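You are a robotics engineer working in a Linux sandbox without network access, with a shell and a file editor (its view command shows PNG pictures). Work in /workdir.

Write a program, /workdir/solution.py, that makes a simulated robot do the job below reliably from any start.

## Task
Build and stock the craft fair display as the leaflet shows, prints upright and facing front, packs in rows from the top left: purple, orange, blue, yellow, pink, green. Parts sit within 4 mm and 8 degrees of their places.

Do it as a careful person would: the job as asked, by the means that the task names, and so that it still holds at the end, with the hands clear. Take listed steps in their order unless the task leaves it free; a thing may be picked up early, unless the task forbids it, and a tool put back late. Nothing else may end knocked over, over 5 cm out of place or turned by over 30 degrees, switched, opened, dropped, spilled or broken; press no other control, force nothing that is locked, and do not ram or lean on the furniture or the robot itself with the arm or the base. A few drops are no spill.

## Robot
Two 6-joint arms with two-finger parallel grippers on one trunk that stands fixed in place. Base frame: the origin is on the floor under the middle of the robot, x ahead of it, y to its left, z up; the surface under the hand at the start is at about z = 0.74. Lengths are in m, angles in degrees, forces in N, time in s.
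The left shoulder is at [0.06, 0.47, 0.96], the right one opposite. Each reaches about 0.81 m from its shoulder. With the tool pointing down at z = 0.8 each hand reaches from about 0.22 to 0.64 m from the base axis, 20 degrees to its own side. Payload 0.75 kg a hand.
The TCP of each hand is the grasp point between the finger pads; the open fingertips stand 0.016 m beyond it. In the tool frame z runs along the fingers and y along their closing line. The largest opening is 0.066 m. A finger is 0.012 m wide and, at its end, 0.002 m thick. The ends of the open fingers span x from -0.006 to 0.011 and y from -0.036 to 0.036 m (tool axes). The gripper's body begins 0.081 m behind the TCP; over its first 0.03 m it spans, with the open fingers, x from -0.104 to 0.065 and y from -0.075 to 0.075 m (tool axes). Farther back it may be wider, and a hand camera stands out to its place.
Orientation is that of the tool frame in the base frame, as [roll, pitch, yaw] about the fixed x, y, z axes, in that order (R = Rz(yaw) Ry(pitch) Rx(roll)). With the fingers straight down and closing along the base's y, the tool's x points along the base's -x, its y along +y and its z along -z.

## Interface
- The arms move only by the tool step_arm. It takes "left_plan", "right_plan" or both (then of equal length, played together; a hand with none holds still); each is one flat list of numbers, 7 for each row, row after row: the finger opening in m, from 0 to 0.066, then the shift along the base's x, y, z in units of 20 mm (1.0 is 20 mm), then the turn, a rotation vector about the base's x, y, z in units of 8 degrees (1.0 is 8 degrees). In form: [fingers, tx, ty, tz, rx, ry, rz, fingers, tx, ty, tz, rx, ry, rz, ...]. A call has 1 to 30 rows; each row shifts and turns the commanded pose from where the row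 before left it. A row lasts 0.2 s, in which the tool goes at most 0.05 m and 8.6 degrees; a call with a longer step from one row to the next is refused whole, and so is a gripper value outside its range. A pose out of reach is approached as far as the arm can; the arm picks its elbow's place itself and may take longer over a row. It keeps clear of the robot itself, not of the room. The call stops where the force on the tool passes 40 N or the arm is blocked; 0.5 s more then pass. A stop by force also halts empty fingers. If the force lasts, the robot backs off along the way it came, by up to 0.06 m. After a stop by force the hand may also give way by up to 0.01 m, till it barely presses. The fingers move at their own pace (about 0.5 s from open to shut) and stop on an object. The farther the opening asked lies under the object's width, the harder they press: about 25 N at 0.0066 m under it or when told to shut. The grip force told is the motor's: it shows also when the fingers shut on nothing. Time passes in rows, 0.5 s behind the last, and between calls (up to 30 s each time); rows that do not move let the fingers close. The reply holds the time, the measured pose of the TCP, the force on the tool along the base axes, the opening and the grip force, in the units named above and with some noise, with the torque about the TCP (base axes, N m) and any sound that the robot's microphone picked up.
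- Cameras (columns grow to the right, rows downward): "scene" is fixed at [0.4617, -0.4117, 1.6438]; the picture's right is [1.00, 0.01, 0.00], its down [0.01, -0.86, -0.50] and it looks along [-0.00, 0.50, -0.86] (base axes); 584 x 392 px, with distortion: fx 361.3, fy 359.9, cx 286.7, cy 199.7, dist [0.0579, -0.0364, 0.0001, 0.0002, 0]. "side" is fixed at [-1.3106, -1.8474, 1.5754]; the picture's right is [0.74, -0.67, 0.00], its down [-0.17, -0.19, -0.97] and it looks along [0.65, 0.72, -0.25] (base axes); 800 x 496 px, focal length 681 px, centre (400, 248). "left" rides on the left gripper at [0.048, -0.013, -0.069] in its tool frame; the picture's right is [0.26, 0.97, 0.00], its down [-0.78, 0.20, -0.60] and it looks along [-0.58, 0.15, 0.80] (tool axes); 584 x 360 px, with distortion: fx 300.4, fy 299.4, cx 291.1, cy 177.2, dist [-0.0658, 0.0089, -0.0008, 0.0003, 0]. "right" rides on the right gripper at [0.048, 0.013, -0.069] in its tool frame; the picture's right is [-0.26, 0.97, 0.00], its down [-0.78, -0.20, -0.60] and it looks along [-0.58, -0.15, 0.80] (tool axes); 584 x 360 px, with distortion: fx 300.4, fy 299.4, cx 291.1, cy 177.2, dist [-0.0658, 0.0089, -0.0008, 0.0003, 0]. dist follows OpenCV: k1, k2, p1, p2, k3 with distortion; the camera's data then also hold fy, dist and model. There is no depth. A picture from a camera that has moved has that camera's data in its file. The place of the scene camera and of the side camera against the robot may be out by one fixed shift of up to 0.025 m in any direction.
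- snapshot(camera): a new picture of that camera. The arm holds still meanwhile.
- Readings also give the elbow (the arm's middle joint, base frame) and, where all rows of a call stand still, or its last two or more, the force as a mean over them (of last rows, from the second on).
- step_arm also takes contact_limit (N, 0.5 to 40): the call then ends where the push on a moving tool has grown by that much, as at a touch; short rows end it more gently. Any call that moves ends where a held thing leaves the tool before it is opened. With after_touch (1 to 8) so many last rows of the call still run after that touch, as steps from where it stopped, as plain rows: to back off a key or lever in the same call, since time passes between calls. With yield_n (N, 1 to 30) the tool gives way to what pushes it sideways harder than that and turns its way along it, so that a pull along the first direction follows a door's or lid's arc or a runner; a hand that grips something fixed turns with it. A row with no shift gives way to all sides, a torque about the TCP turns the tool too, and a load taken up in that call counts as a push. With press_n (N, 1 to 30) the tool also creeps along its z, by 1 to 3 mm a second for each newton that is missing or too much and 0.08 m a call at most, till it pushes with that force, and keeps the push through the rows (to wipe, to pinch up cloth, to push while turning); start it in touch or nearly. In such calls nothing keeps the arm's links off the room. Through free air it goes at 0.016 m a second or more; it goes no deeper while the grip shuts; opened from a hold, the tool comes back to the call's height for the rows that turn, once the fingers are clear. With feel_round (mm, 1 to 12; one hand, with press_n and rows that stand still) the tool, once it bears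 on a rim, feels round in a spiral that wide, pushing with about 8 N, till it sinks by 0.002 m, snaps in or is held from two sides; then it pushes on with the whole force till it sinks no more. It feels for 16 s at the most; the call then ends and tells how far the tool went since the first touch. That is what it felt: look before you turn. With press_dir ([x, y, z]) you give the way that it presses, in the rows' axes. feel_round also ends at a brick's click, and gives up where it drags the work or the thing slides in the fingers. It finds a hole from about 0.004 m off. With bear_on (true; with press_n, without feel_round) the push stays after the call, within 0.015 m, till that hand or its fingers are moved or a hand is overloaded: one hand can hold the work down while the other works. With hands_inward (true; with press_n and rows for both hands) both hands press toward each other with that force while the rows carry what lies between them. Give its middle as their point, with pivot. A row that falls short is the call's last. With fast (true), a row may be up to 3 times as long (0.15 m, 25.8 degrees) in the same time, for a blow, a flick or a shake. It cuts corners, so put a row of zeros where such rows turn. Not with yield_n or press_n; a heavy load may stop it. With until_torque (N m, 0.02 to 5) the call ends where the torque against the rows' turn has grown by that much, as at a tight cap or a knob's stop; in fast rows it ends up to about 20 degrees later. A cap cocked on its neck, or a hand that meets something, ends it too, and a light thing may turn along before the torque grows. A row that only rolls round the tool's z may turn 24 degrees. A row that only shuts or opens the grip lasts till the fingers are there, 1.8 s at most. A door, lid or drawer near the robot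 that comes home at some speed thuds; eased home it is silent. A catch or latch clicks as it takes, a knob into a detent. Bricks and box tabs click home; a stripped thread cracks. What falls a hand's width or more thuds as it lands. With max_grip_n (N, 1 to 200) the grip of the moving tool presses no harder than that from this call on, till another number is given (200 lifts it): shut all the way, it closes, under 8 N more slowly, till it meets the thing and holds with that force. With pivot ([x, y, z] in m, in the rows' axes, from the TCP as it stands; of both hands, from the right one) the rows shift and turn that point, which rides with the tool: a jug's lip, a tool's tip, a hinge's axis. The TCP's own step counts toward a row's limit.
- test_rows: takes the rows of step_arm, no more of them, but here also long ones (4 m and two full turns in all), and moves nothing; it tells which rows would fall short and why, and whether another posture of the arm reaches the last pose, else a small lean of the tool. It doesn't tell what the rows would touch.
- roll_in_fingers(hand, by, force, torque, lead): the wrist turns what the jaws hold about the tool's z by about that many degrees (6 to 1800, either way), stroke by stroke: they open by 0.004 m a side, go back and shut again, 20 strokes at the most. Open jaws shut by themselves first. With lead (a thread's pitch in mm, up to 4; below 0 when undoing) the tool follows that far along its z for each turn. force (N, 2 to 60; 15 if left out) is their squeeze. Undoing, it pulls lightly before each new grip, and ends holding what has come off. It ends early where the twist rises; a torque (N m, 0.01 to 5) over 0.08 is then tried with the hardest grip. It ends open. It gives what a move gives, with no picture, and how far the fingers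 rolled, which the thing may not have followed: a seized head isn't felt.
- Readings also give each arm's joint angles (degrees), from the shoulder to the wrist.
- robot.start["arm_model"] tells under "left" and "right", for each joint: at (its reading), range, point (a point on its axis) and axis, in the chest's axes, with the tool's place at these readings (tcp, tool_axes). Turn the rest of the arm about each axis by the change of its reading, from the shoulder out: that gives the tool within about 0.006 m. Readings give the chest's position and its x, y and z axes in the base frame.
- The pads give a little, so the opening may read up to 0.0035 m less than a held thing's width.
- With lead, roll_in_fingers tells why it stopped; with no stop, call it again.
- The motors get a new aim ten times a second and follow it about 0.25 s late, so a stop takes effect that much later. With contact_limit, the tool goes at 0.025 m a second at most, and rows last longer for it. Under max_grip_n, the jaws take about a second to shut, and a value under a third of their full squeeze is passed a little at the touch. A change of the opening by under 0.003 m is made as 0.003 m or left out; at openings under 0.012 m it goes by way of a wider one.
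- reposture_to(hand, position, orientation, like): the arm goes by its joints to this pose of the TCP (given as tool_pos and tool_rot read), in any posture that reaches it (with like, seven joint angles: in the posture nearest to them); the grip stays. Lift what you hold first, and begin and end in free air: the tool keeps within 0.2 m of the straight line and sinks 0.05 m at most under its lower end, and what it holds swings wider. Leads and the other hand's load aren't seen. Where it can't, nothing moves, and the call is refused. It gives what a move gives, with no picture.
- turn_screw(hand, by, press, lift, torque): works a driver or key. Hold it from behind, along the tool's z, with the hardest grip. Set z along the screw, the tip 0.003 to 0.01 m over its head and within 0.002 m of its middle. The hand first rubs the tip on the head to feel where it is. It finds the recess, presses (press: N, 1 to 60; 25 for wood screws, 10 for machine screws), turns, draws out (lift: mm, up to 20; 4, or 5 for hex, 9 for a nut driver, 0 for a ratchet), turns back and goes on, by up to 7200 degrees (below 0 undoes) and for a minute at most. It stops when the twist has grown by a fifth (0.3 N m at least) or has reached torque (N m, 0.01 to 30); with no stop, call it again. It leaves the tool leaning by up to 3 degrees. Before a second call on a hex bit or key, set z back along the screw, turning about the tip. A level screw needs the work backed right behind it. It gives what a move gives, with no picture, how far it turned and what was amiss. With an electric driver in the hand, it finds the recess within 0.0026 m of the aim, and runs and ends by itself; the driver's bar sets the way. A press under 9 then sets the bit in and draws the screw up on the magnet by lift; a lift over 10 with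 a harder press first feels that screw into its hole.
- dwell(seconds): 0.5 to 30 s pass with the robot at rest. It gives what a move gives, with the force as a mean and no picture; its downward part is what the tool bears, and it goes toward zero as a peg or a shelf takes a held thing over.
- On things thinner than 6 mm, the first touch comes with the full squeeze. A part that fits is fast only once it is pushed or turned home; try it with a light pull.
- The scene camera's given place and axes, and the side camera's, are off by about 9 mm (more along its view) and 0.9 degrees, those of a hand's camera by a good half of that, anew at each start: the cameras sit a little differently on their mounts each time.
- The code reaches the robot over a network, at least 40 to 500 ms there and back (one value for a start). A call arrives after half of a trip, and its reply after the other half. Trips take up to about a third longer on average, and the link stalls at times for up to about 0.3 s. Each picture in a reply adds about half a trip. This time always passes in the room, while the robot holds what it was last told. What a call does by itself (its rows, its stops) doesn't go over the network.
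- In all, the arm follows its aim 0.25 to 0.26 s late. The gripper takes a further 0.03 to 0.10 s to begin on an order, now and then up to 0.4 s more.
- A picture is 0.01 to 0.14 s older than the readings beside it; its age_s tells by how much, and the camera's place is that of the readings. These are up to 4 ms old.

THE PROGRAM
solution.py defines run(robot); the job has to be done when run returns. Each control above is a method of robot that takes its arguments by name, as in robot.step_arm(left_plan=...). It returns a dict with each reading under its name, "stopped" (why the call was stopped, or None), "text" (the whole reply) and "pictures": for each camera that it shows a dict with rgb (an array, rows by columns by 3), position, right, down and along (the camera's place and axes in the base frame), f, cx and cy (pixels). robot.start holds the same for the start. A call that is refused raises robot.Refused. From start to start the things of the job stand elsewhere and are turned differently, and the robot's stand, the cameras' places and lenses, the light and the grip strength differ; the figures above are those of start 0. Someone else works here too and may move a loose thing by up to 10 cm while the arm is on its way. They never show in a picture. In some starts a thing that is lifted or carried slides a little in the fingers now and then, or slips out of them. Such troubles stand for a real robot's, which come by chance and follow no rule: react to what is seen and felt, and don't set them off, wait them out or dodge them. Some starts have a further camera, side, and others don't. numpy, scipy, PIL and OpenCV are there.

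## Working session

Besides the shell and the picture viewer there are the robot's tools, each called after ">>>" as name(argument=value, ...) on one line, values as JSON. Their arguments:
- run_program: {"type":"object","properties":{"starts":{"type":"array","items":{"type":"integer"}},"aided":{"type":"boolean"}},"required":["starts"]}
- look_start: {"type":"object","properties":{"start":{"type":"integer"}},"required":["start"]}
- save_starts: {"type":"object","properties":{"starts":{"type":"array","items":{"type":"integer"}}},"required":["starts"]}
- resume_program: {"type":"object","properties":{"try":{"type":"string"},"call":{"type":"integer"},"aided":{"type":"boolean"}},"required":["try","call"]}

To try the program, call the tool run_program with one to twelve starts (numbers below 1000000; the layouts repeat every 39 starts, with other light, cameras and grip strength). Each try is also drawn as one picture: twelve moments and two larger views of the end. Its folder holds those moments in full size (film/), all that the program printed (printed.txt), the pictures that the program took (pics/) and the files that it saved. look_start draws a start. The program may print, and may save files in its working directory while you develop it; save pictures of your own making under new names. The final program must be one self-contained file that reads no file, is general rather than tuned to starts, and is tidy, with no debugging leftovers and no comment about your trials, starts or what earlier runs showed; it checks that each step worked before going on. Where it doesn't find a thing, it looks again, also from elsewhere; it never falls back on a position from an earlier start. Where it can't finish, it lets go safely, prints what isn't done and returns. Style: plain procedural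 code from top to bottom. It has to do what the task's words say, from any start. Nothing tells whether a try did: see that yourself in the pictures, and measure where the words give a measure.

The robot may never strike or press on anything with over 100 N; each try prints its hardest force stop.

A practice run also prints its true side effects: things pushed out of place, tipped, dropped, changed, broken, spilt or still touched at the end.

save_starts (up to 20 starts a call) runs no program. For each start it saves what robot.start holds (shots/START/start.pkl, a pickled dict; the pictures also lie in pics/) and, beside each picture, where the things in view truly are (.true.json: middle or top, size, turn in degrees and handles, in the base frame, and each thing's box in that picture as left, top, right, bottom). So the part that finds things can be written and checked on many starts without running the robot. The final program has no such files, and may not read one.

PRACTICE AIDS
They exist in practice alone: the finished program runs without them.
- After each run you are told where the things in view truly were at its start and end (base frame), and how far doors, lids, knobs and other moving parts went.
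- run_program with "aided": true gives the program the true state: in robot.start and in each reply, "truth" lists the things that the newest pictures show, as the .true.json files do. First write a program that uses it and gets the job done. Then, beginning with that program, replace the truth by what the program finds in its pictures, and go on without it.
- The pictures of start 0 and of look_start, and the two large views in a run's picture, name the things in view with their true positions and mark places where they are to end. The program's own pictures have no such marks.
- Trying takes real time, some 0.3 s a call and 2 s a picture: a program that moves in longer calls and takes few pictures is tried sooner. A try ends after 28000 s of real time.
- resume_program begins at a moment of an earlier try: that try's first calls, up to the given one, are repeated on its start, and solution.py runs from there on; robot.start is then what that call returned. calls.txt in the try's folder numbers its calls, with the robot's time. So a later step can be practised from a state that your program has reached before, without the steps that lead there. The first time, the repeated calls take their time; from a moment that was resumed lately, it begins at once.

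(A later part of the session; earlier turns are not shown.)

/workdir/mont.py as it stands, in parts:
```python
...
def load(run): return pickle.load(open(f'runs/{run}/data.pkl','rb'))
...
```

```bash
cd /workdir && cat src/60_look.py src/70_plan.py src/90_run.py
```

```text
# ---------------------------------------------------------------- looking

DOUBT = {'stored': [0.6, 0.6, 0.3, 1.5, 1.5, 0.8], 'placed': [1, 1, 0.8, 2, 2, 1], 'loose': [3, 3, 1, 1, 1, 2.5],
         'held': [4, 0.8, 4, 1.5, 4, 1.5]}


class Setback(Exception):
    """A step did not come off; the job looks afresh and tries again."""


def finger_items(chain, width):
    return [item(finger_shape(k), chain + [node(frame(Y * k * width / 2))], 'finger') for k in (-1, 1)]


def items_for(world, looking=None):
    items = [item(shape, [], name) for name, shape in world.fixtures.items()]
    items += [item(p.kind.shape, p.chain, p.name) for p in world.parts if p.state != 'missing']
    for arm in world.arms:
        items += finger_items([arm.node], arm.width)
        items += [item(shape, [node(F)], 'arm') for shape, F in zip(link_shapes(), arm_frames(arm, arm.q))]
        if arm is not looking:
            items.append(item(palm_shape(arm.side), [arm.node], 'arm'))
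    return items


def known_names(world):
    return set(world.fixtures) | {p.name for p in world.parts if p.state in ('stored', 'placed')}


def doubt(n, sigma, level=False):
    """Give a node a fresh prior about where it is now; with level, sigma is along the board's axes."""
    axes = carry_over(frame(R=n.T[:3, :3])) if level else np.eye(6)
    n.T0, n.cov = n.T, axes @ np.diag(np.square(sigma)) @ axes.T


def share_found(m, names):
    """The share of the named things' visible edge that the pictures bear out, and how much of it is visible."""
    rows = np.isin(m.name, list(names)) & ~m.crease if m else np.zeros(0, bool)
    return (m.found[rows].mean() if rows.any() else 0), rows.sum()


def hand_view(world, arm):
    picture = world.robot.snapshot(camera=arm.name)['pictures'][arm.name]
    take_pose(arm, read_camera(picture) @ inv(arm.stated_mount))
    arm.plan = [arm.q]
    return make_view(picture, [arm.node, arm.mount])


def frozen(view):
    """The view with its camera and the arms held as they are now."""
    items = [item(it.shape, [node(chain_frame(it.chain))], it.name) for it in view.items if it.name in ('arm', 'finger')]
    return Bag(rgb=view.rgb, lens=view.lens, chain=[node(chain_frame(view.chain))], items=items)


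def look(world, arms, parts=(), tries=30):
    """Take a picture with each arm, and fit these arms and the parts to it. Gives the measurement."""
    views = [hand_view(world, arm) for arm in arms]
    for view, arm in zip(views, arms):
        view.items = items_for(world, arm)
    for p in parts:
        doubt(p.node, DOUBT[p.state], level=p.state != 'held')
    carriers = [arm for arm in world.arms if any(arm is a for a in arms) or any(arm.part is p for p in parts)]
    free = [thing.node for thing in (*carriers, *parts)]
    known = known_names(world)
    m = fit(views, free, known | {p.name for p in parts}, tries)
    share, amount = share_found(m, known)
    if m is None or (share < 0.4 and amount > 40):
        for n in free:
            n.T, n.post = n.T0, n.cov
        return None
    for arm in carriers:
        learn_errors(arm)
    m.views = [frozen(view) for view in views]
    return m


def sees(m, part):
    share, amount = share_found(m, [part.name])
    return share > 0.45 and amount >= 12


def calibrate_cameras(world):
    """Find how each hand's camera sits, from the outline of its fingers against the bright room."""
    views = {arm.name: [] for arm in world.arms}
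    for k, (bend, opening) in enumerate([(45, 66), (45, 36), (25, 66), (60, 50), (30, 30), (70, 66)]):
        for arm in world.arms:
            set_opening(arm, opening)
            follow(arm, [arm.q, np.r_[PARKED[:4], bend, 25 * (k // 2)]])
        play(world)
        sure = k > 0
        for arm in world.arms:
            view = hand_view(world, arm)
            view.chain, view.items = [arm.mount], finger_items([], arm.width)
            views[arm.name].append(view)
            if k > 0:
                arm.mount.T = arm.mount.T0
                m = fit(views[arm.name], [arm.mount], tries=200, rounds=4)
                sure &= m is not None and m.found.mean() > 0.5 and np.sqrt(np.diag(m.cov)[:3]).max() < 0.7
        if sure:
            return


def level_picture(view, x, y, z, step):
    """The picture laid out on a level plane: rows along x, columns along y."""
    points = np.stack(np.broadcast_arrays(np.arange(*x, step)[:, None], np.arange(*y, step), float(z)), -1)
    local = put(inv(chain_frame(view.chain)), points)
    pixels = project(view, local)
    return colours_at(view, pixels), in_picture(view, pixels) & (local[..., 2] > 20)


def find_board(world):
    """Find the mat and the base in the scene camera's picture, and tell the arms where they stand."""
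    picture = world.robot.snapshot(camera='scene')['pictures']['scene']
    stated, mat_height, step = read_camera(picture), 748, 5
    view = make_view(picture, [node(stated)])
    colours, inside = level_picture(view, (50, 900), (-650, 850), mat_height, step)
    bright = colours.mean(2)
    bright = np.clip(bright / np.percentile(bright[inside], 75), 0.3, 0.8)
    bright = np.where(inside, bright, 0.55).astype(np.float32)
    cells = np.stack(np.meshgrid(np.arange(-250, 250, step), np.arange(-500, 500, step), 9, indexing='ij'), -1)[:, :, 0]
    options = []
    for yaw in range(-12, 13, 3):
        local = cells @ turn(Z, yaw)
        off_mat = box_distance(world.fixtures['mat'], local - 12 * Z)
        pattern = np.where(off_mat > 0, 1.0 * (off_mat < 30), -0.4) + 1.4 * (box_distance(world.fixtures['base'], local) == 0)
        match = cv2.matchTemplate(bright, pattern.astype(np.float32), cv2.TM_CCOEFF)
        i, j = np.unravel_index(match.argmax(), match.shape)
        options.append((match.max(), 300 + step * i, -150 + step * j, yaw))
    _, x, y, yaw = max(options)
    camera = node(np.eye(4), [12, 12, 25, 1.2, 1.2, 2])
    view.chain = [camera, node(inv(frame((x, y, mat_height), turn(Z, yaw))) @ stated)]
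    view.items = [it for it in items_for(world) if it.name in known_names(world)]
    m = fit([view], [camera], tries=200, rounds=4)
    found = chain_frame(view.chain)
    R = turn(Z, to_six(stated @ inv(found))[5])
    board = frame((stated[:3, 3] - R @ found[:3, 3]) * [1, 1, 0] + mat_height * Z, R)
    for arm in world.arms:
        arm.base = inv(board) @ arm.shoulder
        update_tool(arm)
    world.scene_camera = found
    return share_found(m, ['mat', 'base'])[0] > 0.35


# ---------------------------------------------------------------- planning: room, routes and views

MARGIN, BACK, HOVER = 24, 38, 18
PARKED = np.array([12, -15, 100, 0, 85, 0.0])


def pose_of(part):
    return chain_frame(part.chain)


def in_hand(arm):
    return chain_frame(arm.part.chain[1:])


def other_arm(world, arm):
    return world.arms[arm is world.arms[0]]


def finger_gap(arm):
    return int(round(arm.grip_width if arm.part else arm.opening))


def standing(world, but=None):
    """Everything that stands on the table, as obstacles."""
    parts = [p for p in world.parts if p is not but and p.state in ('stored', 'loose', 'placed')]
    return [(shape, np.eye(4)) for shape in [*world.fixtures.values(), world.backdrop]] + \
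        [(p.kind.bulk, pose_of(p)) for p in parts]


def arm_bodies(arm, q, opening=None):
    """The shapes of an arm and of what it holds, with their clouds and their frames at q."""
    upper, fore, tool = arm_frames(arm, q)
    shapes = [hand_shape(arm.side, finger_gap(arm) if opening is None else opening), *link_shapes()]
    bodies = [(shape, shape.cloud, F) for shape, F in zip(shapes, (tool, upper, fore))]
    if arm.part:
        bodies.append((arm.part.kind.bulk, arm.part.kind.cloud, tool @ in_hand(arm)))
    return bodies


def swept_by(arm, postures):
    return [(shape, F) for shape, _, frames in arm_bodies(arm, np.array(postures)) for F in frames]


def room_for(arm, q, obstacles, most=MARGIN, opening=None):
    room = np.full(len(q), float(most))
    for _, cloud, frames in arm_bodies(arm, q, opening):
        close_in(room, cloud, frames, obstacles)
    return room


def posture_cost(q):
    """The price of a nearly stretched elbow or a nearly straight wrist; inf beyond the joints' limits."""
    cost = (np.maximum(48 - q[..., 2], 0) / 14) ** 2 + (np.maximum(32 - q[..., 4], 0) / 10) ** 2
    return np.where(((q > LOW) & (q < HIGH)).all(-1), cost, np.inf)


def room_cost(room):
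    return np.where(room > 2.5, (12 / np.maximum(room, 1)) ** 2, np.inf)


def swing_cost(q, r):
    return np.abs((q - r) * [2, 2, 1.5, 1, 1, 1]).max(-1) / 100


def joint_line(arm, a, b):
    """Postures from a to b, with the rows that it takes to get to each."""
    path = np.linspace(a, b, int(np.abs((b - a) * [7, 7, 5, 2, 2, 1]).max() / 9) + 2)
    tool = tool_at(arm, path)
    far, angle = gap(tool[:-1], tool[1:])
    rows = np.maximum.reduce([far / 40, angle / 7.6, np.abs(np.diff(path, axis=0)).max(1) / 9])
    return path, np.r_[0, np.cumsum(rows + 1e-6)]


def escapes(arm, q):
    """Postures next to q that lead away from the table."""
    tool = tool_at(arm, q)
    moved = joints_for(arm, np.array([raised(tool, 45), raised(tool, 100), raised(drawn_back(tool, 50), 15)]))
    options = np.vstack([moved, q - np.outer([7, 14, 24], np.eye(6)[1])])
    return [q] + list(options[np.isfinite(posture_cost(options)) & (np.abs(options - q).max(1) < 50)])


def find_route(arm, goal, obstacles):
    """The quickest route found that keeps its distance, with the most that it falls short of that distance."""
    start, rng = arm.plan[-1], np.random.default_rng(0)
    ends = np.array([start, goal])
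    end_tools, end_room = tool_at(arm, ends), room_for(arm, ends, obstacles)
    checked = {}

    def shortfall(a, b):
        key = (*a, *b)
        if key not in checked:
            path = joint_line(arm, a, b)[0]
            far, angle = zip(*(gap(T, tool_at(arm, path)) for T in end_tools))
            wanted = (end_room[:, None] - 1.5 + 0.2 * (np.array(far) + np.array(angle))).min(0)
            checked[key] = (np.minimum(wanted, MARGIN) - room_for(arm, path, obstacles)).max()
        return checked[key]

    def duration(route):
        return swing_cost(np.array(route[:-1]), np.array(route[1:])).sum()

    pairs = list(itertools.product(escapes(arm, start), escapes(arm, goal)))
    detours = np.clip((start + goal) / 2 + rng.normal([-8, -20, 10, 0, 0, 0], [15, 15, 15, 20, 20, 20], (12, 6)), LOW, HIGH)
    plain = sorted(([start, a, b, goal] for a, b in pairs), key=duration)
    roundabout = sorted(([start, a, c, b, goal] for a, b in pairs for c in detours), key=duration)
    best = None, np.inf
    for route in plain + roundabout:
        short = -np.inf
        for k in np.argsort([np.abs(b - a).max() for a, b in zip(route, route[1:])]):
            if short < best[1]:
                short = max(short, shortfall(route[k], route[k + 1]))
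        if short < best[1]:
            best = route, short
        if best[1] <= 0 or len(checked) > (160 if best[1] > 4 else 70):
            break
    return best


def follow(arm, route):
    """Queue a route, slower at its ends."""
    lines = [joint_line(arm, a, b) for a, b in zip(route, route[1:])]
    path = np.vstack([line[0] for line in lines])
    rows = np.concatenate([line[1] + before for line, before in zip(lines, np.cumsum([0] + [r[-1] for _, r in lines]))])
    pace = np.ones(int(np.ceil(rows[-1] + 1.3)))
    pace[0], pace[-1] = 0.5, 0.3
    at = np.cumsum(pace) / pace.sum() * rows[-1]
    add_rows(arm, np.array([np.interp(at, rows, joint) for joint in path.T]).T)


def travel(world, arm, goal, then=()):
    """Queue a safe move to the posture goal, with the other arm clear of it and of the postures in then."""
    other, table = other_arm(world, arm), standing(world)
    if len(then) and room_for(arm, np.array([goal, *then]), swept_by(other, other.plan[-1:])).min() < MARGIN:
        travel(world, other, PARKED)
    route, short = find_route(arm, goal, table + swept_by(other, other.plan[len(arm.plan) - 1:-1:2] + other.plan[-1:]))
    if short > 0 and len(other.rows) > len(arm.rows):
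        pause(arm, len(other.rows) - len(arm.rows))
        route, short = find_route(arm, goal, table + swept_by(other, other.plan[-1:]))
    if short > 8 and goal is not PARKED and not other.part and np.abs(other.plan[-1] - PARKED).max() > 5:
        travel(world, other, PARKED)
        return travel(world, arm, goal)
    if short > MARGIN - 6:
        raise Setback(f'no free way for the {arm.name} arm')
    pause(other, max(len(arm.rows) - len(other.rows), 0) * bool(other.rows))
    follow(arm, route)


def hidden(eye, points, obstacles):
    blocked = np.zeros(len(points), bool)
    for shape, T in obstacles:
        local = inv(T)
        blocked |= ray_hits(shape, put(local, eye), (points - eye) @ local[:3, :3].T) < 1
    return blocked


def find_view(world, arm, points, near, far, others, apart_from=None, slope=(15, 80)):
    """A posture from which the arm's camera sees the points, clear of the table's things and of the others.
    With apart_from, it looks across that direction. Gives None if there is no such posture."""
    rng, count = np.random.default_rng(world.effort), 5000
    down, heading, distance = np.radians(rng.uniform(*slope, count)), rng.uniform(-2.2, 2.2, count), rng.uniform(near, far, count)
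    sight = np.c_[np.cos(down) * np.cos(heading), np.cos(down) * np.sin(heading), -np.sin(down)]
    right = unit(np.cross(sight, rng.normal(size=(count, 3))))
    cameras = frame(points.mean(0) - sight * distance[:, None], np.stack([right, np.cross(sight, right), sight], -1))
    cameras = cameras @ frame(R=turn(X, 7))
    q = joints_for(arm, cameras @ inv(arm.mount.T))
    seen = put(inv(cameras), points)
    framed = (np.abs(seen[..., 0]) < 0.9 * seen[..., 2]) & (np.abs(seen[..., 1]) < 0.55 * seen[..., 2])
    cost = 0.5 * posture_cost(q) + 1.2 * swing_cost(q, arm.plan[-1]) + distance / 100
    if apart_from is not None:
        cost += 4 * (sight @ apart_from) ** 4
    chosen = np.argsort(cost + 4 * (1 - framed.mean(1)))[:250]
    chosen = chosen[np.isfinite(cost[chosen])]
    obstacles = standing(world) + others
    chosen = chosen[room_for(arm, q[chosen], obstacles, MARGIN + 6, WIDE_OPEN) >= MARGIN + 6][:40]
    for k in chosen:
        own = [(hand_shape(arm.side, WIDE_OPEN), cameras[k] @ inv(arm.mount.T))]
        eye = put(cameras[k], 12 * Z)
        cost[k] += 0.7 / ((framed[k] & ~hidden(eye, points, obstacles + own)).mean() + 0.02) ** 1.5
    return q[chosen[cost[chosen].argmin()]] if len(chosen) else None


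# ---------------------------------------------------------------- planning: grips and handovers

HANDOVER_COST = 7


def some_grips(grips, rows):
    return Bag(T=grips.T[rows], width=grips.width[rows], cost=grips.cost[rows])


def held_grip(arm):
    return Bag(T=inv(in_hand(arm))[None], width=np.array([arm.grip_width]), cost=np.zeros(1))


def grip_costs(kind, grips):
    """The price of a grip by itself: far from the part's middle, its weight has a long lever."""
    return grips.cost + (length(put(grips.T, PAD) - kind.shape.centre) / 60) ** 2


def station_costs(arm, kind, grips, pose, lift, obstacles):
    """The price of taking or leaving the part at pose with each grip, and the posture there."""
    T = pose @ grips.T
    stops = np.stack([T, drawn_back(T, 12), drawn_back(T, 25), drawn_back(T, BACK), raised(T, lift / 2), raised(T, lift)])
    q = joints_for(arm, stops[[0, 3, 5]])
    lever = (np.cross(put(pose, kind.shape.centre) - put(T, PAD), Z) * T[:, :3, 1]).sum(1)
    looking_up = np.maximum((T @ arm.mount.T)[:, 2, 2] + 0.5, 0)
    cost = posture_cost(q).max(0) + (lever / 30) ** 2 + 3 * looking_up + swing_cost(q[0], PARKED) / 2
    cost[np.abs(q - q[0]).max((0, 2)) > 40] = np.inf
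    for width in np.unique(grips.width):
        rows = np.flatnonzero(np.isfinite(cost) & (grips.width == width))
        room = np.full(len(rows), 14.0)
        for k, stop in enumerate(stops[:, rows]):
            close_in(room, hand_shape(arm.side, opening_for(width) if k < 4 else int(width)).cloud, stop, obstacles)
        close_in(room, link_shapes()[1].cloud, arm_frames(arm, q[0, rows])[1], obstacles)
        cost[rows] += room_cost(room)
    return cost, q[0]


def hands_room(giver, given, taken):
    """The room between the two hands for each pair of grips, as one comes in and the other leaves."""
    room = np.full(len(given.T), 16.0)
    for a, b in set(zip(given.width, taken.width)):
        rows = np.flatnonzero((given.width == a) & (taken.width == b))
        part = room[rows]
        for leave, come in [(0, 0), (0, 19), (19, 0), (0, BACK), (BACK, 0)]:
            frames = inv(drawn_back(given.T[rows], leave)) @ drawn_back(taken.T[rows], come)
            close_in(part, hand_shape(-giver.side, opening_for(b)).cloud, frames,
                     [(hand_shape(giver.side, opening_for(a)), np.eye(4))])
        room[rows] = part
    return room


def best_pairs(giver, given, before, taken, after, limit, count=4):
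    """The cheapest pairs of grips that fit on the part together, as (price, giver's grip, taker's grip)."""
    i, j = np.flatnonzero(before < limit), np.flatnonzero(after < limit)
    i, j = np.repeat(i, len(j)), np.tile(j, len(i))
    spine = np.array([(3, 0, 10), (0, 0, -10), (0, 0, -30), (0, 0, -50), (0, 0, -85), (0, 60, -85), (0, -60, -85),
                      (50, 0, -80), (-85, 0, -115), (0, 0, -140)])
    girth = np.array([8, 13, 20, 26, 22, 18, 18, 10, 20, 38])
    order = np.argsort(before[i] + after[j], kind='stable')
    pairs = []
    for first in range(0, min(len(order), 60000), 1500):
        a, b = i[order[first:first + 1500]], j[order[first:first + 1500]]
        if before[a[0]] + after[b[0]] + 1 > limit:
            break
        apart = length(put(given.T[a], spine)[:, :, None] - put(taken.T[b], spine)[:, None]) - girth - girth[:, None]
        likely = apart.min((1, 2)) > np.where(np.maximum(given.width[a], taken.width[b]) > 30, -8, 4)
        a, b = a[likely], b[likely]
        price = before[a] + after[b] + 1.5 * room_cost(hands_room(giver, some_grips(given, a), some_grips(taken, b)))
        pairs = sorted(pairs + [p for p in zip(price, a, b) if p[0] < limit])[:count]
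        if len(pairs) == count:
            limit = pairs[-1][0]
    return pairs


def find_meeting(world, giver, given, taken, near, onward, part):
    """Where in the air the part can change hands: its pose, or None. near and onward are the two arms'
    postures before and after; given and taken are single grips."""
    taker, rng, count = other_arm(world, giver), np.random.default_rng(world.effort), 3000
    between = (giver.base[:3, 3] + taker.base[:3, 3]) / 2
    middles = np.c_[rng.uniform(-150, -30, count), between[1] + rng.uniform(-110, 110, count), rng.uniform(150, 290, count)]
    swings = rng.normal(size=(count, 3)) * rng.uniform(10, 80, (count, 1))
    R = Rotation.from_rotvec(swings, degrees=True).as_matrix() @ (tool_at(giver, near) @ inv(given.T[0]))[:3, :3]
    poses = frame(middles, R) @ frame(-part.kind.shape.centre)
    stops = [joints_for(arm, np.stack([poses @ g.T, drawn_back(poses @ g.T, BACK + 15)])) for arm, g in ((giver, given), (taker, taken))]
    cost = 2 * (swing_cost(stops[0][0], near) + swing_cost(stops[1][0], onward)) + swing_cost(stops[1][0], taker.q)
    for q in stops:
        cost += 2 * posture_cost(q - [0, 0, 12, 0, 8, 0]).max(0) + np.where(np.abs(q[1] - q[0]).max(1) < 30, 0, np.inf)
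    chosen = np.argsort(cost)[:150]
    chosen = chosen[np.isfinite(cost[chosen])]
    room, table = np.full(len(chosen), MARGIN + 6.0), standing(world, part)
    close_in(room, part.kind.cloud, poses[chosen], table)
    for arm, q, grip in zip((giver, taker), stops, (given, taken)):
        for k in (0, 1):
            close_in(room, hand_shape(arm.side, opening_for(grip.width[0])).cloud, tool_at(arm, q[k, chosen]), table)
    for k in chosen[room >= MARGIN + 6][:20]:
        bodies = [arm_bodies(arm, q[:, k], 20)[:3] for arm, q in zip((giver, taker), stops)]
        spare = np.full(2, float(MARGIN))
        for mine, theirs in (bodies, bodies[::-1]):
            for _, cloud, frames in mine:
                close_in(spare, cloud, frames, [(shape, F[0]) for shape, _, F in theirs[1:]])
        if spare.min() >= MARGIN:
            return poses[k]
    return None


def ends_for(world, part, goal, lift, obstacles):
    """For each arm, the price of leaving the part at its goal with each grip, the way round and the posture."""
    ends = {}
    for arm in world.arms:
        found = [station_costs(arm, part.kind, part.kind.grips, goal @ spin(2, t), lift, obstacles) for t in part.kind.turns]
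        cost, q = (np.array(column) for column in zip(*found))
        way, rows = cost.argmin(0), np.arange(cost.shape[1])
        ends[arm.name] = Bag(cost=cost[way, rows] + grip_costs(part.kind, part.kind.grips), q=q[way, rows])
    return ends


def plan_from(world, part, arm, grips, before, postures, ends, limit, twice=False):
    """The cheapest way on from one of the grips by a handover, or by two, as a plan; None if there is none."""
    taker, all_grips = other_arm(world, arm), part.kind.grips
    after, onward = ends[taker.name].cost, ends[taker.name].q
    if twice:
        between, after = grip_costs(part.kind, all_grips), np.full(len(after), np.inf)
        firsts = best_pairs(arm, grips, before, all_grips, between, limit, 300)
        usable = np.where(np.isin(np.arange(len(after)), [b for _, _, b in firsts]), between, np.inf)
        for price, a, _ in reversed(best_pairs(taker, all_grips, usable, all_grips, ends[arm.name].cost, limit, 12)):
            after[a] = price + HANDOVER_COST
        onward = np.tile(PARKED, (len(after), 1))
    for price, a, b in best_pairs(arm, grips, before, all_grips, after, limit - HANDOVER_COST, 8):
        given, taken = some_grips(grips, [a]), some_grips(all_grips, [b])
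        pose = find_meeting(world, arm, given, taken, postures[a], onward[b], part)
        if pose is not None:
            return Bag(cost=price + HANDOVER_COST, part=part, arm=arm, grip=given, taken=taken, meeting=pose)
    return None


def lift_for(part):
    return (part.kind.depth if part.state == 'placed' else 12 * (part.state == 'stored')) + HOVER + 6


def plan_pick(world, parts, ends, limit=90):
    """The cheapest of the parts to bring to the goal, with the arm and the grip to take it by."""
    best, starts = None, []
    for part, arm in itertools.product(parts, world.arms):
        grips = part.kind.grips
        cost, q = station_costs(arm, part.kind, grips, pose_of(part), lift_for(part), standing(world, part))
        starts.append((part, arm, cost + grip_costs(part.kind, grips), q))
        total = cost + ends[arm.name].cost + swing_cost(q, ends[arm.name].q)
        if total.min() < limit:
            limit = total.min()
            best = Bag(cost=limit, part=part, arm=arm, grip=some_grips(grips, [total.argmin()]), taken=None)
    for twice in (False, True):
        for part, arm, cost, q in sorted(starts, key=lambda s: s[2].min()):
            if cost.min() + HANDOVER_COST * (1 + 3 * twice) < limit:
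                plan = plan_from(world, part, arm, part.kind.grips, cost, q, ends, limit, twice)
                if plan:
                    best, limit = plan, plan.cost
    return best


# ---------------------------------------------------------------- the job

def make_part(world, kind, name, pose=None):
    part = Bag(kind=world.kinds[kind], sort=kind, name=name, state='missing', node=node(np.eye(4)), job=None)
    part.chain = [part.node]
    if pose is not None:
        set_down(part, pose, 'stored')
    return part


def set_down(part, pose, state):
    part.node, part.state = node(pose), state
    part.chain = [part.node]


def make_world(robot):
    world = Bag(robot=robot, fixtures=fixture_shapes(), kinds=part_kinds(), effort=0, scene_camera=None,
                backdrop=block((245, 300), (-600, 600), (0, 400), LIGHT),
                arms=[make_arm(robot.start, 'left', -1), make_arm(robot.start, 'right', 1)])
    world.parts = [make_part(world, 'side', f'side {k + 1}', frame(p)) for k, p in enumerate(RACKS)]
    world.parts += [make_part(world, 'pack', f'pack {k + 1}', frame(p)) for k, p in enumerate(PACK_HOLDERS)]
    world.parts += [make_part(world, 'shelf', f'shelf {k + 1}') for k in range(3)]
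    world.parts += [make_part(world, 'sign', 'sign', frame(SIGN_HOLDER)), make_part(world, 'spray', 'spray'),
                    make_part(world, 'tag', 'tag', frame(TAG_HOLDER))]
    return world
```

```bash
cd /workdir && cat dev.py p1.py t2.py mont.py; cat solution.py | head -60; ls runs runs/006_start0 | head -40
```

```text
import pickle,json,time,glob,sys
import numpy as np
np.set_printoptions(precision=2,suppress=True,linewidth=200)
def src(*names):
    return ''.join(open(f).read() for n in names for f in sorted(glob.glob(f'/workdir/src/{n}*.py')))
from mont import montage,load
def draw(view,scale=2,names=None,crop=None,flip=True):
    im=cv2.resize(np.clip(view.rgb,0,255).astype(np.uint8),None,fx=scale,fy=scale,interpolation=cv2.INTER_CUBIC)
    ch=[k for k,it in enumerate(view.items) if len(it.shape.p) and (names is None or it.name in names)]
    s=edge_samples(view,ch,3)
    if len(s.p):
        wh,we=edge_candidates(view,s,3,2); ok=(we*np.exp(-.5*(wh/.5)**2)).sum(1)>.1
        for p,o in zip(s.pixel,ok):
            x,y=((p+.5)*scale-.5); cv2.circle(im,(int(x*16),int(y*16)),14,(0,255,0) if o else (255,0,0),-1,cv2.LINE_AA,4)
    if flip: im=im[::-1,::-1]
    if crop: im=im[int(crop[1]*scale):int(crop[3]*scale),int(crop[0]*scale):int(crop[2]*scale)]
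    return np.ascontiguousarray(im)
def camT(p): 
    U,_,V=np.linalg.svd(np.c_[p['right'],p['down'],p['along']]); return frame(np.array(p['position'])*1000,U@V)
def rectify(view,origin,u,v,w,h,res):
    a,b=np.meshgrid(np.arange(w*res)/res,np.arange(h*res)/res)
    P=np.array(origin)+a[...,None]*np.array(u)+b[...,None]*np.array(v)
    pc=put(inv(chain_frame(view.chain)),P); px=project(view,pc).astype(np.float32)
    im=cv2.remap(view.rgb,px[...,0],px[...,1],cv2.INTER_CUBIC); im[pc[...,2]<10]=0
    return np.clip(im,0,255).astype(np.uint8)
def ticks(im,u0,du,v0,dv,res,stepmm=10):
    im=np.ascontiguousarray(im);H,W=im.shape[:2]
    for k in range(-1000,1000,stepmm):
        x=(k-u0)/du*res
        if 0<=x<W: 
            cv2.putText(im,str(k),(int(x)+2,12),0,.38,(255,255,0),1)
            for j in range(-1000,1000,stepmm):
                y=(j-v0)/dv*res
                if 0<=y<H: cv2.drawMarker(im,(int(round(x)),int(round(y))),(0,255,255),cv2.MARKER_CROSS,5,1)
        y=(k-v0)/dv*res
        if 0<=y<H: cv2.putText(im,str(k),(2,int(y)-2),0,.38,(255,255,0),1)
    return im
exec(open('dev.py').read()); exec(src('10','20','30','40','50','70'))
class Setback(Exception): pass
LAY=pickle.load(open('lay.pkl','rb')); K=part_kinds(); st=pickle.load(open('shots/0/start.pkl','rb'))
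def mkpart(kind,T,state,name): return Bag(kind=K[kind],chain=[node(T)],state=state,name=name)
def world_for(s):
    L=LAY[s]; w=Bag(fixtures=fixture_shapes(),backdrop=block((245,300),(-600,600),(0,400),LIGHT),effort=0,arms=[make_arm(st,'left',-1),make_arm(st,'right',1)])
    for a in w.arms: a.base=frame(-L['base'])@a.shoulder; a.mount.T=from_six(MOUNTS[a.name])
    P=[mkpart('side',frame(p),'stored','side') for p in RACKS]
    for x,y,z,yaw,t in L['shelves']: P.append(mkpart('shelf',frame((x,y,z),turn(Z,yaw+90)@turn(Y,t*(1 if abs(yaw+90)<90 else -1)))@frame(-11*Z),'loose','shelf'))
    P.append(mkpart('sign',frame(SIGN_HOLDER),'stored','sign'))
    P+=[mkpart('pack',frame(PACK_HOLDERS[i]),'stored','pack%d'%k) for k,i in enumerate((0,3,5,2,4,1))]
    x,y,z,yaw,t=L['spray'][0]; P.append(mkpart('spray',frame((x,y,z),turn(Z,yaw) if not t else turn(Z,-10)@turn(Y,90)@turn(Z,90))@frame((-7.5,0,-51)),'loose','spray'))
    P.append(mkpart('tag',frame(TAG_HOLDER),'stored','tag')); w.parts=P; return w
JOBS=[('side',frame((0,y,3))) for y in SIDE_SLOTS]+[('shelf',frame((x,0,z-5))) for x,z in STEPS]+[('sign',frame(SIGN_SLOT))]
JOBS+=[('pack%d'%k,frame((STEPS[2-k//2][0],40-80*(k%2),STEPS[2-k//2][1]+5))) for k in range(6)]+[('spray',frame(POCKET,turn(Z,-90))),('tag',frame(TAG_SLOT))]
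def gs(g): T=g.T[0]; return 'w%d p%s a%s c%s'%(g.width[0],put(T,PAD).round().astype(int),T[:3,2].round(1),T[:3,0].round(1))
if __name__=='__main__':
  for s in eval(sys.argv[1]):
    w=world_for(s); out=[]; t0=time.time()
    for name,goal in JOBS:
        parts=[p for p in w.parts if p.name==name and p.state!='placed']; t=time.time()
        ends=ends_for(w,parts[0],goal,parts[0].kind.depth+HOVER,standing(w,parts[0] if len(parts)==1 else None)); t1=time.time()
        pl=plan_pick(w,parts,ends)
        if len(sys.argv)>2: print(name,'ends',[round(e.cost.min(),1) for e in ends.values()],'t %.1f %.1f'%(t1-t,time.time()-t1),pl and (round(pl.cost,1),pl.arm.name,gs(pl.grip),pl.taken and (gs(pl.taken),pl.meeting[:3,3].round())))
        out.append('%s%d%s'%(pl.arm.name[0],pl.cost,'h'*bool(pl.taken)) if pl else 'XXX')
        p=pl.part if pl else parts[0]; p.chain=[node(goal)]; p.state='placed'
    print(s,LAY[s]['base'][:2].astype(int),*out,'t',round(time.time()-t0),flush=True)
exec(open('dev.py').read()); exec(src('10','20','30','40','50','60','70','90'))
LAY=pickle.load(open('lay.pkl','rb'))
K=part_kinds(); part_kinds=lambda:K
for s in range(39):
    st=pickle.load(open(f'shots/{s}/start.pkl','rb'))
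    w=make_world(Bag(start=st,snapshot=lambda camera:st)); t=time.time(); ok=find_board(w); t1=time.time()-t
    B=w.arms[0].shoulder@inv(w.arms[0].base); out=[]
    for a in w.arms:
        fv=make_view(st['pictures'][a.name],[a.mount]); fv.items=finger_items([],a.width); fit([fv],[a.mount],tries=200)
        t=time.time(); m=look(w,[a],tries=300); out+=[m and round(share_found(m,known_names(w))[0],2),(a.shoulder@inv(a.base))[:3,3].round()-LAY[s]['base'],round(time.time()-t,1)]
    print(s,ok,(to_six(B)[[0,1,5]]-[*LAY[s]['base'][:2],0]).round(),round(t1,1),*out)
import pickle,sys,cv2,numpy as np
def load(run): return pickle.load(open(f'runs/{run}/data.pkl','rb'))
def montage(ims,cols,out,scale=1.0,labels=None):
    ims=[cv2.resize(np.ascontiguousarray(i),None,fx=scale,fy=scale,interpolation=cv2.INTER_CUBIC) for i in ims]
    H=max(i.shape[0] for i in ims); W=max(i.shape[1] for i in ims)
    rows=(len(ims)+cols-1)//cols; M=np.zeros((rows*H,cols*W,3),np.uint8)
    for k,i in enumerate(ims):
        if labels: cv2.putText(i,str(labels[k]),(4,16),0,0.55,(255,255,0),1,cv2.LINE_AA)
        M[k//cols*H:k//cols*H+i.shape[0],k%cols*W:k%cols*W+i.shape[1]]=i
    cv2.imwrite(out,M[:,:,::-1])
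if __name__=='__main__':
    d=load(sys.argv[1]); idx=eval(sys.argv[2]); P=d['pics']
    montage([P[i]['r']['pictures'][P[i]['cam']]['rgb'][::-1,::-1] for i in idx],int(sys.argv[3]),sys.argv[5],float(sys.argv[4]),[f"{i} {P[i]['tag']}" for i in idx])
import numpy as np, cv2, pickle, time
from scipy.spatial.transform import Rotation as Rot
np.set_printoptions(precision=4, suppress=True, linewidth=200)
DOWN = np.diag([-1.0, 1.0, -1.0])
def rz(d): return Rot.from_euler('z', d, degrees=True).as_matrix()
def ry(d): return Rot.from_euler('y', d, degrees=True).as_matrix()
def rx(d): return Rot.from_euler('x', d, degrees=True).as_matrix()
class S: pass
def pose(r, h):
    return np.array(r[h+'_tool_pos'], float), Rot.from_euler('xyz', r[h+'_tool_rot'], degrees=True).as_matrix()
def init(robot):
    S.robot=robot; S.r=robot.start; S.cmd={h:pose(robot.start,h) for h in ('left','right')}; S.w={'left':0.066,'right':0.066}; S.log=[]; S.pics=[]
def rows_to(h,p,R,w,step=0.03,astep=7.0):
    p0,R0=S.cmd[h]
    d=np.array(p)-p0; rv=Rot.from_matrix(R@R0.T).as_rotvec(degrees=True)
    n=int(max(1,np.ceil(np.linalg.norm(d)/step),np.ceil(np.linalg.norm(rv)/astep)))
    return [[w,*(d/n/0.02),*(rv/n/8)] for _ in range(n)]
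def go(h,p,R=None,w=None,step=0.03,still=1,verbose=True,**kw):
    if R is None: R=S.cmd[h][1]
    if w is None: w=S.w[h]
    rows=rows_to(h,p,R,w,step)+[[w,0,0,0,0,0,0]]*still
    while rows:
        r=S.robot.step_arm(**{h+'_plan':[float(x) for row in rows[:30] for x in row]},**kw); rows=rows[30:]
        if r['stopped']: break
    S.r=r; S.cmd[h]=(np.array(p,float),R); S.w[h]=w
    pm,Rm=pose(r,h)
    S.log.append({k:v for k,v in r.items() if k!='pictures'}|{'cmd':S.cmd[h],'hand':h})
    if verbose: print(h,'go',np.array(p),'err mm',np.round((pm-p)*1000,1),'deg',np.round(Rot.from_matrix(Rm@R.T).as_rotvec(degrees=True),1),'F',r[h+'_ft_force'],'w',r[h+'_width'],'q',r[h+'_joint angles'],'stop',r['stopped'],list(r.get('pictures',{})),'t',r['clock'])
    return r
def snap(c,tag=''):
    r=S.robot.snapshot(camera=c)
    S.pics.append({'cam':c,'tag':tag,'r':r})
    return r
def save():
    pickle.dump({'log':S.log,'pics':S.pics,'start':S.robot.start},open('data.pkl','wb'))
SH={'left':np.array([0.06,0.47,0.96]),'right':np.array([0.06,-0.47,0.96])}
SG={'left':-1.0,'right':1.0}
LO=np.array([-175,-104,2,-175,-105,-175.]); HI=np.array([175,70,178,175,126,175.])
def fk(h,q):
    s=SG[h]; R=rz(s*q[0])@ry(q[1]); e=SH[h]+R@[0.0595,0,0.3]; R=R@ry(q[2]); w=e+R@[0,0,0.3]
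    R=R@rz(s*q[3])@ry(q[4])@rz(s*q[5])
    return w+R[:,2]*0.1998,R,e,w
def ik(h,p,R,flip=False):
    s=SG[h]; w=np.array(p)-R[:,2]*0.1998-SH[h]
    a=np.degrees(np.arctan2(w[1],w[0])); r=np.hypot(w[0],w[1]); d=np.linalg.norm(w); L=np.hypot(.0595,.3); o=np.degrees(np.arctan2(.0595,.3))
    c=(d*d-L*L-.09)/(2*L*.3)
    if abs(c)>1: return None
    b=np.degrees(np.arccos(c))
    q2=np.degrees(np.arctan2(r,w[2]))-np.degrees(np.arctan2(.3*np.sin(np.radians(b)),L+.3*c))-o; q3=b+o
    M=(rz(a)@ry(q2+q3)).T@R
    q5=np.degrees(np.arccos(np.clip(M[2,2],-1,1))); q4=np.degrees(np.arctan2(M[1,2],M[0,2])); q6=np.degrees(np.arctan2(M[2,1],-M[2,0]))
    if flip: q5=-q5; q4=(q4+360)%360-180; q6=(q6+360)%360-180
    q=np.array([s*a,q2,q3,s*q4,q5,s*q6])
    return q if (q>LO).all() and (q<HI).all() else None
def qof(r,h): return np.delete(np.array(r[h+'_joint angles'],float),2)
def cam_in_tool(h):
    s=SG[h]; al=np.array([-.048,-.013*s,.069]); al=np.array([-0.577,-0.155*s,0.802]); al/=np.linalg.norm(al)
    ri=np.array([-0.259*s,0.966,0]); ri-=al*(ri@al); ri/=np.linalg.norm(ri)
    return np.array([.048,.013*s,-.069]),np.c_[ri,np.cross(al,ri),al]
def view(h,target,dist,az,el,zmin=0.0):
runs:
002_start1
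004_start0
005_start0
006_start0
007_start0
008_start3
009_start3

runs/006_start0:
calls.txt
data.pkl
film
film.png
pics
printed.txt
solution.py
```

View /workdir/start0/pics/000_scene.png

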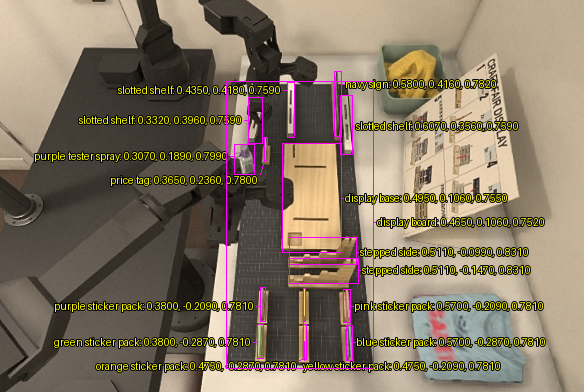

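```bash
cd /workdir && python -c "
import pickle
d=pickle.load(open('runs/006_start0/data.pkl','rb'))
print([(i,p['cam'],p['tag']) for i,p in enumerate(d['pics'])])
import json
t=json.load(open('shots/0/pics/000_scene.true.json')) if False else None
"; ls shots/0 shots/0/pics; cat shots/0/pics/*scene.true.json | head -c 1500; python mont.py 006_start0 'list(range(0,12))' 3 0.9 v/m.png
```

```text
[(0, 'left', 'base'), (1, 'left', 'base'), (2, 'left', 'base'), (3, 'left', 'base'), (4, 'left', 'tagslot'), (5, 'left', 'side'), (6, 'left', 'side'), (7, 'left', 'side'), (8, 'left', 'side'), (9, 'left', 'shelf'), (10, 'left', 'shelf'), (11, 'left', 'shelf'), (12, 'left', 'sign'), (13, 'left', 'sign'), (14, 'left', 'sign'), (15, 'left', 'tag'), (16, 'left', 'tag'), (17, 'left', 'spray'), (18, 'left', 'spray'), (19, 'left', 'spray'), (20, 'left', 'spray'), (21, 'right', 'base'), (22, 'right', 'base'), (23, 'right', 'side'), (24, 'right', 'side'), (25, 'right', 'side'), (26, 'right', 'side'), (27, 'right', 'pack'), (28, 'right', 'pack'), (29, 'right', 'pack'), (30, 'right', 'pack')]
shots/0:
pics
start.pkl

shots/0/pics:
000_left.json
000_left.png
000_left.true.json
000_right.json
000_right.png
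000_right.true.json
000_scene.json
000_scene.png
000_scene.true.json
000_side.json
000_side.png
000_side.true.json
{"time_s": 0.0, "things": [{"name": "stepped side", "centre": [0.511, -0.099, 0.831], "size": [0.006, 0.141, 0.161], "yaw": -90.0, "tilt": 0, "foot_top_z": [0.751, 0.912], "box": [289, 237, 356, 264]}, {"name": "stepped side", "centre": [0.511, -0.147, 0.831], "size": [0.006, 0.141, 0.161], "yaw": -90.0, "tilt": 0, "foot_top_z": [0.751, 0.912], "box": [289, 258, 358, 283]}, {"name": "slotted shelf", "centre": [0.332, 0.396, 0.759], "size": [0.22, 0.02, 0.022], "yaw": -97.0, "tilt": 0, "foot_top_z": [0.748, 0.77], "box": [248, 97, 262, 143]}, {"name": "slotted shelf", "centre": [0.435, 0.418, 0.759], "size": [0.22, 0.02, 0.022], "yaw": -90.0, "tilt": 0, "foot_top_z": [0.748, 0.77], "box": [287, 82, 294, 137]}, {"name": "slotted shelf", "centre": [0.607, 0.356, 0.759], "size": [0.22, 0.02, 0.022], "yaw": 90.0, "tilt": 0, "foot_top_z": [0.748, 0.77], "box": [340, 95, 352, 154]}, {"name": "navy sign", "centre": [0.58, 0.416, 0.782], "size": [0.22, 0.004, 0.064], "yaw": -90.0, "tilt": 0, "foot_top_z": [0.75, 0.814], "box": [334, 71, 341, 136]}, {"name": "pink sticker pack", "centre": [0.57, -0.209, 0.781], "size": [0.06, 0.004, 0.062], "yaw": -90.0, "tilt": 0, "foot_top_z": [0.75, 0.812], "box": [343, 289, 350, 322]}, {"name": "green sticker pack", "centre": [0.38, -0.287, 0.781], "size": [0.06, 0.004, 0.062], "yaw": -90.0, "tilt": 0, "foot_top_z": [0.75, 0.812], "box": [257, 324, 263, 358]}, {"name": "blue sticker pack", "centre": [0.57, -0.287, 0.781], "size": [0.06, 0.004, 0.06
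```

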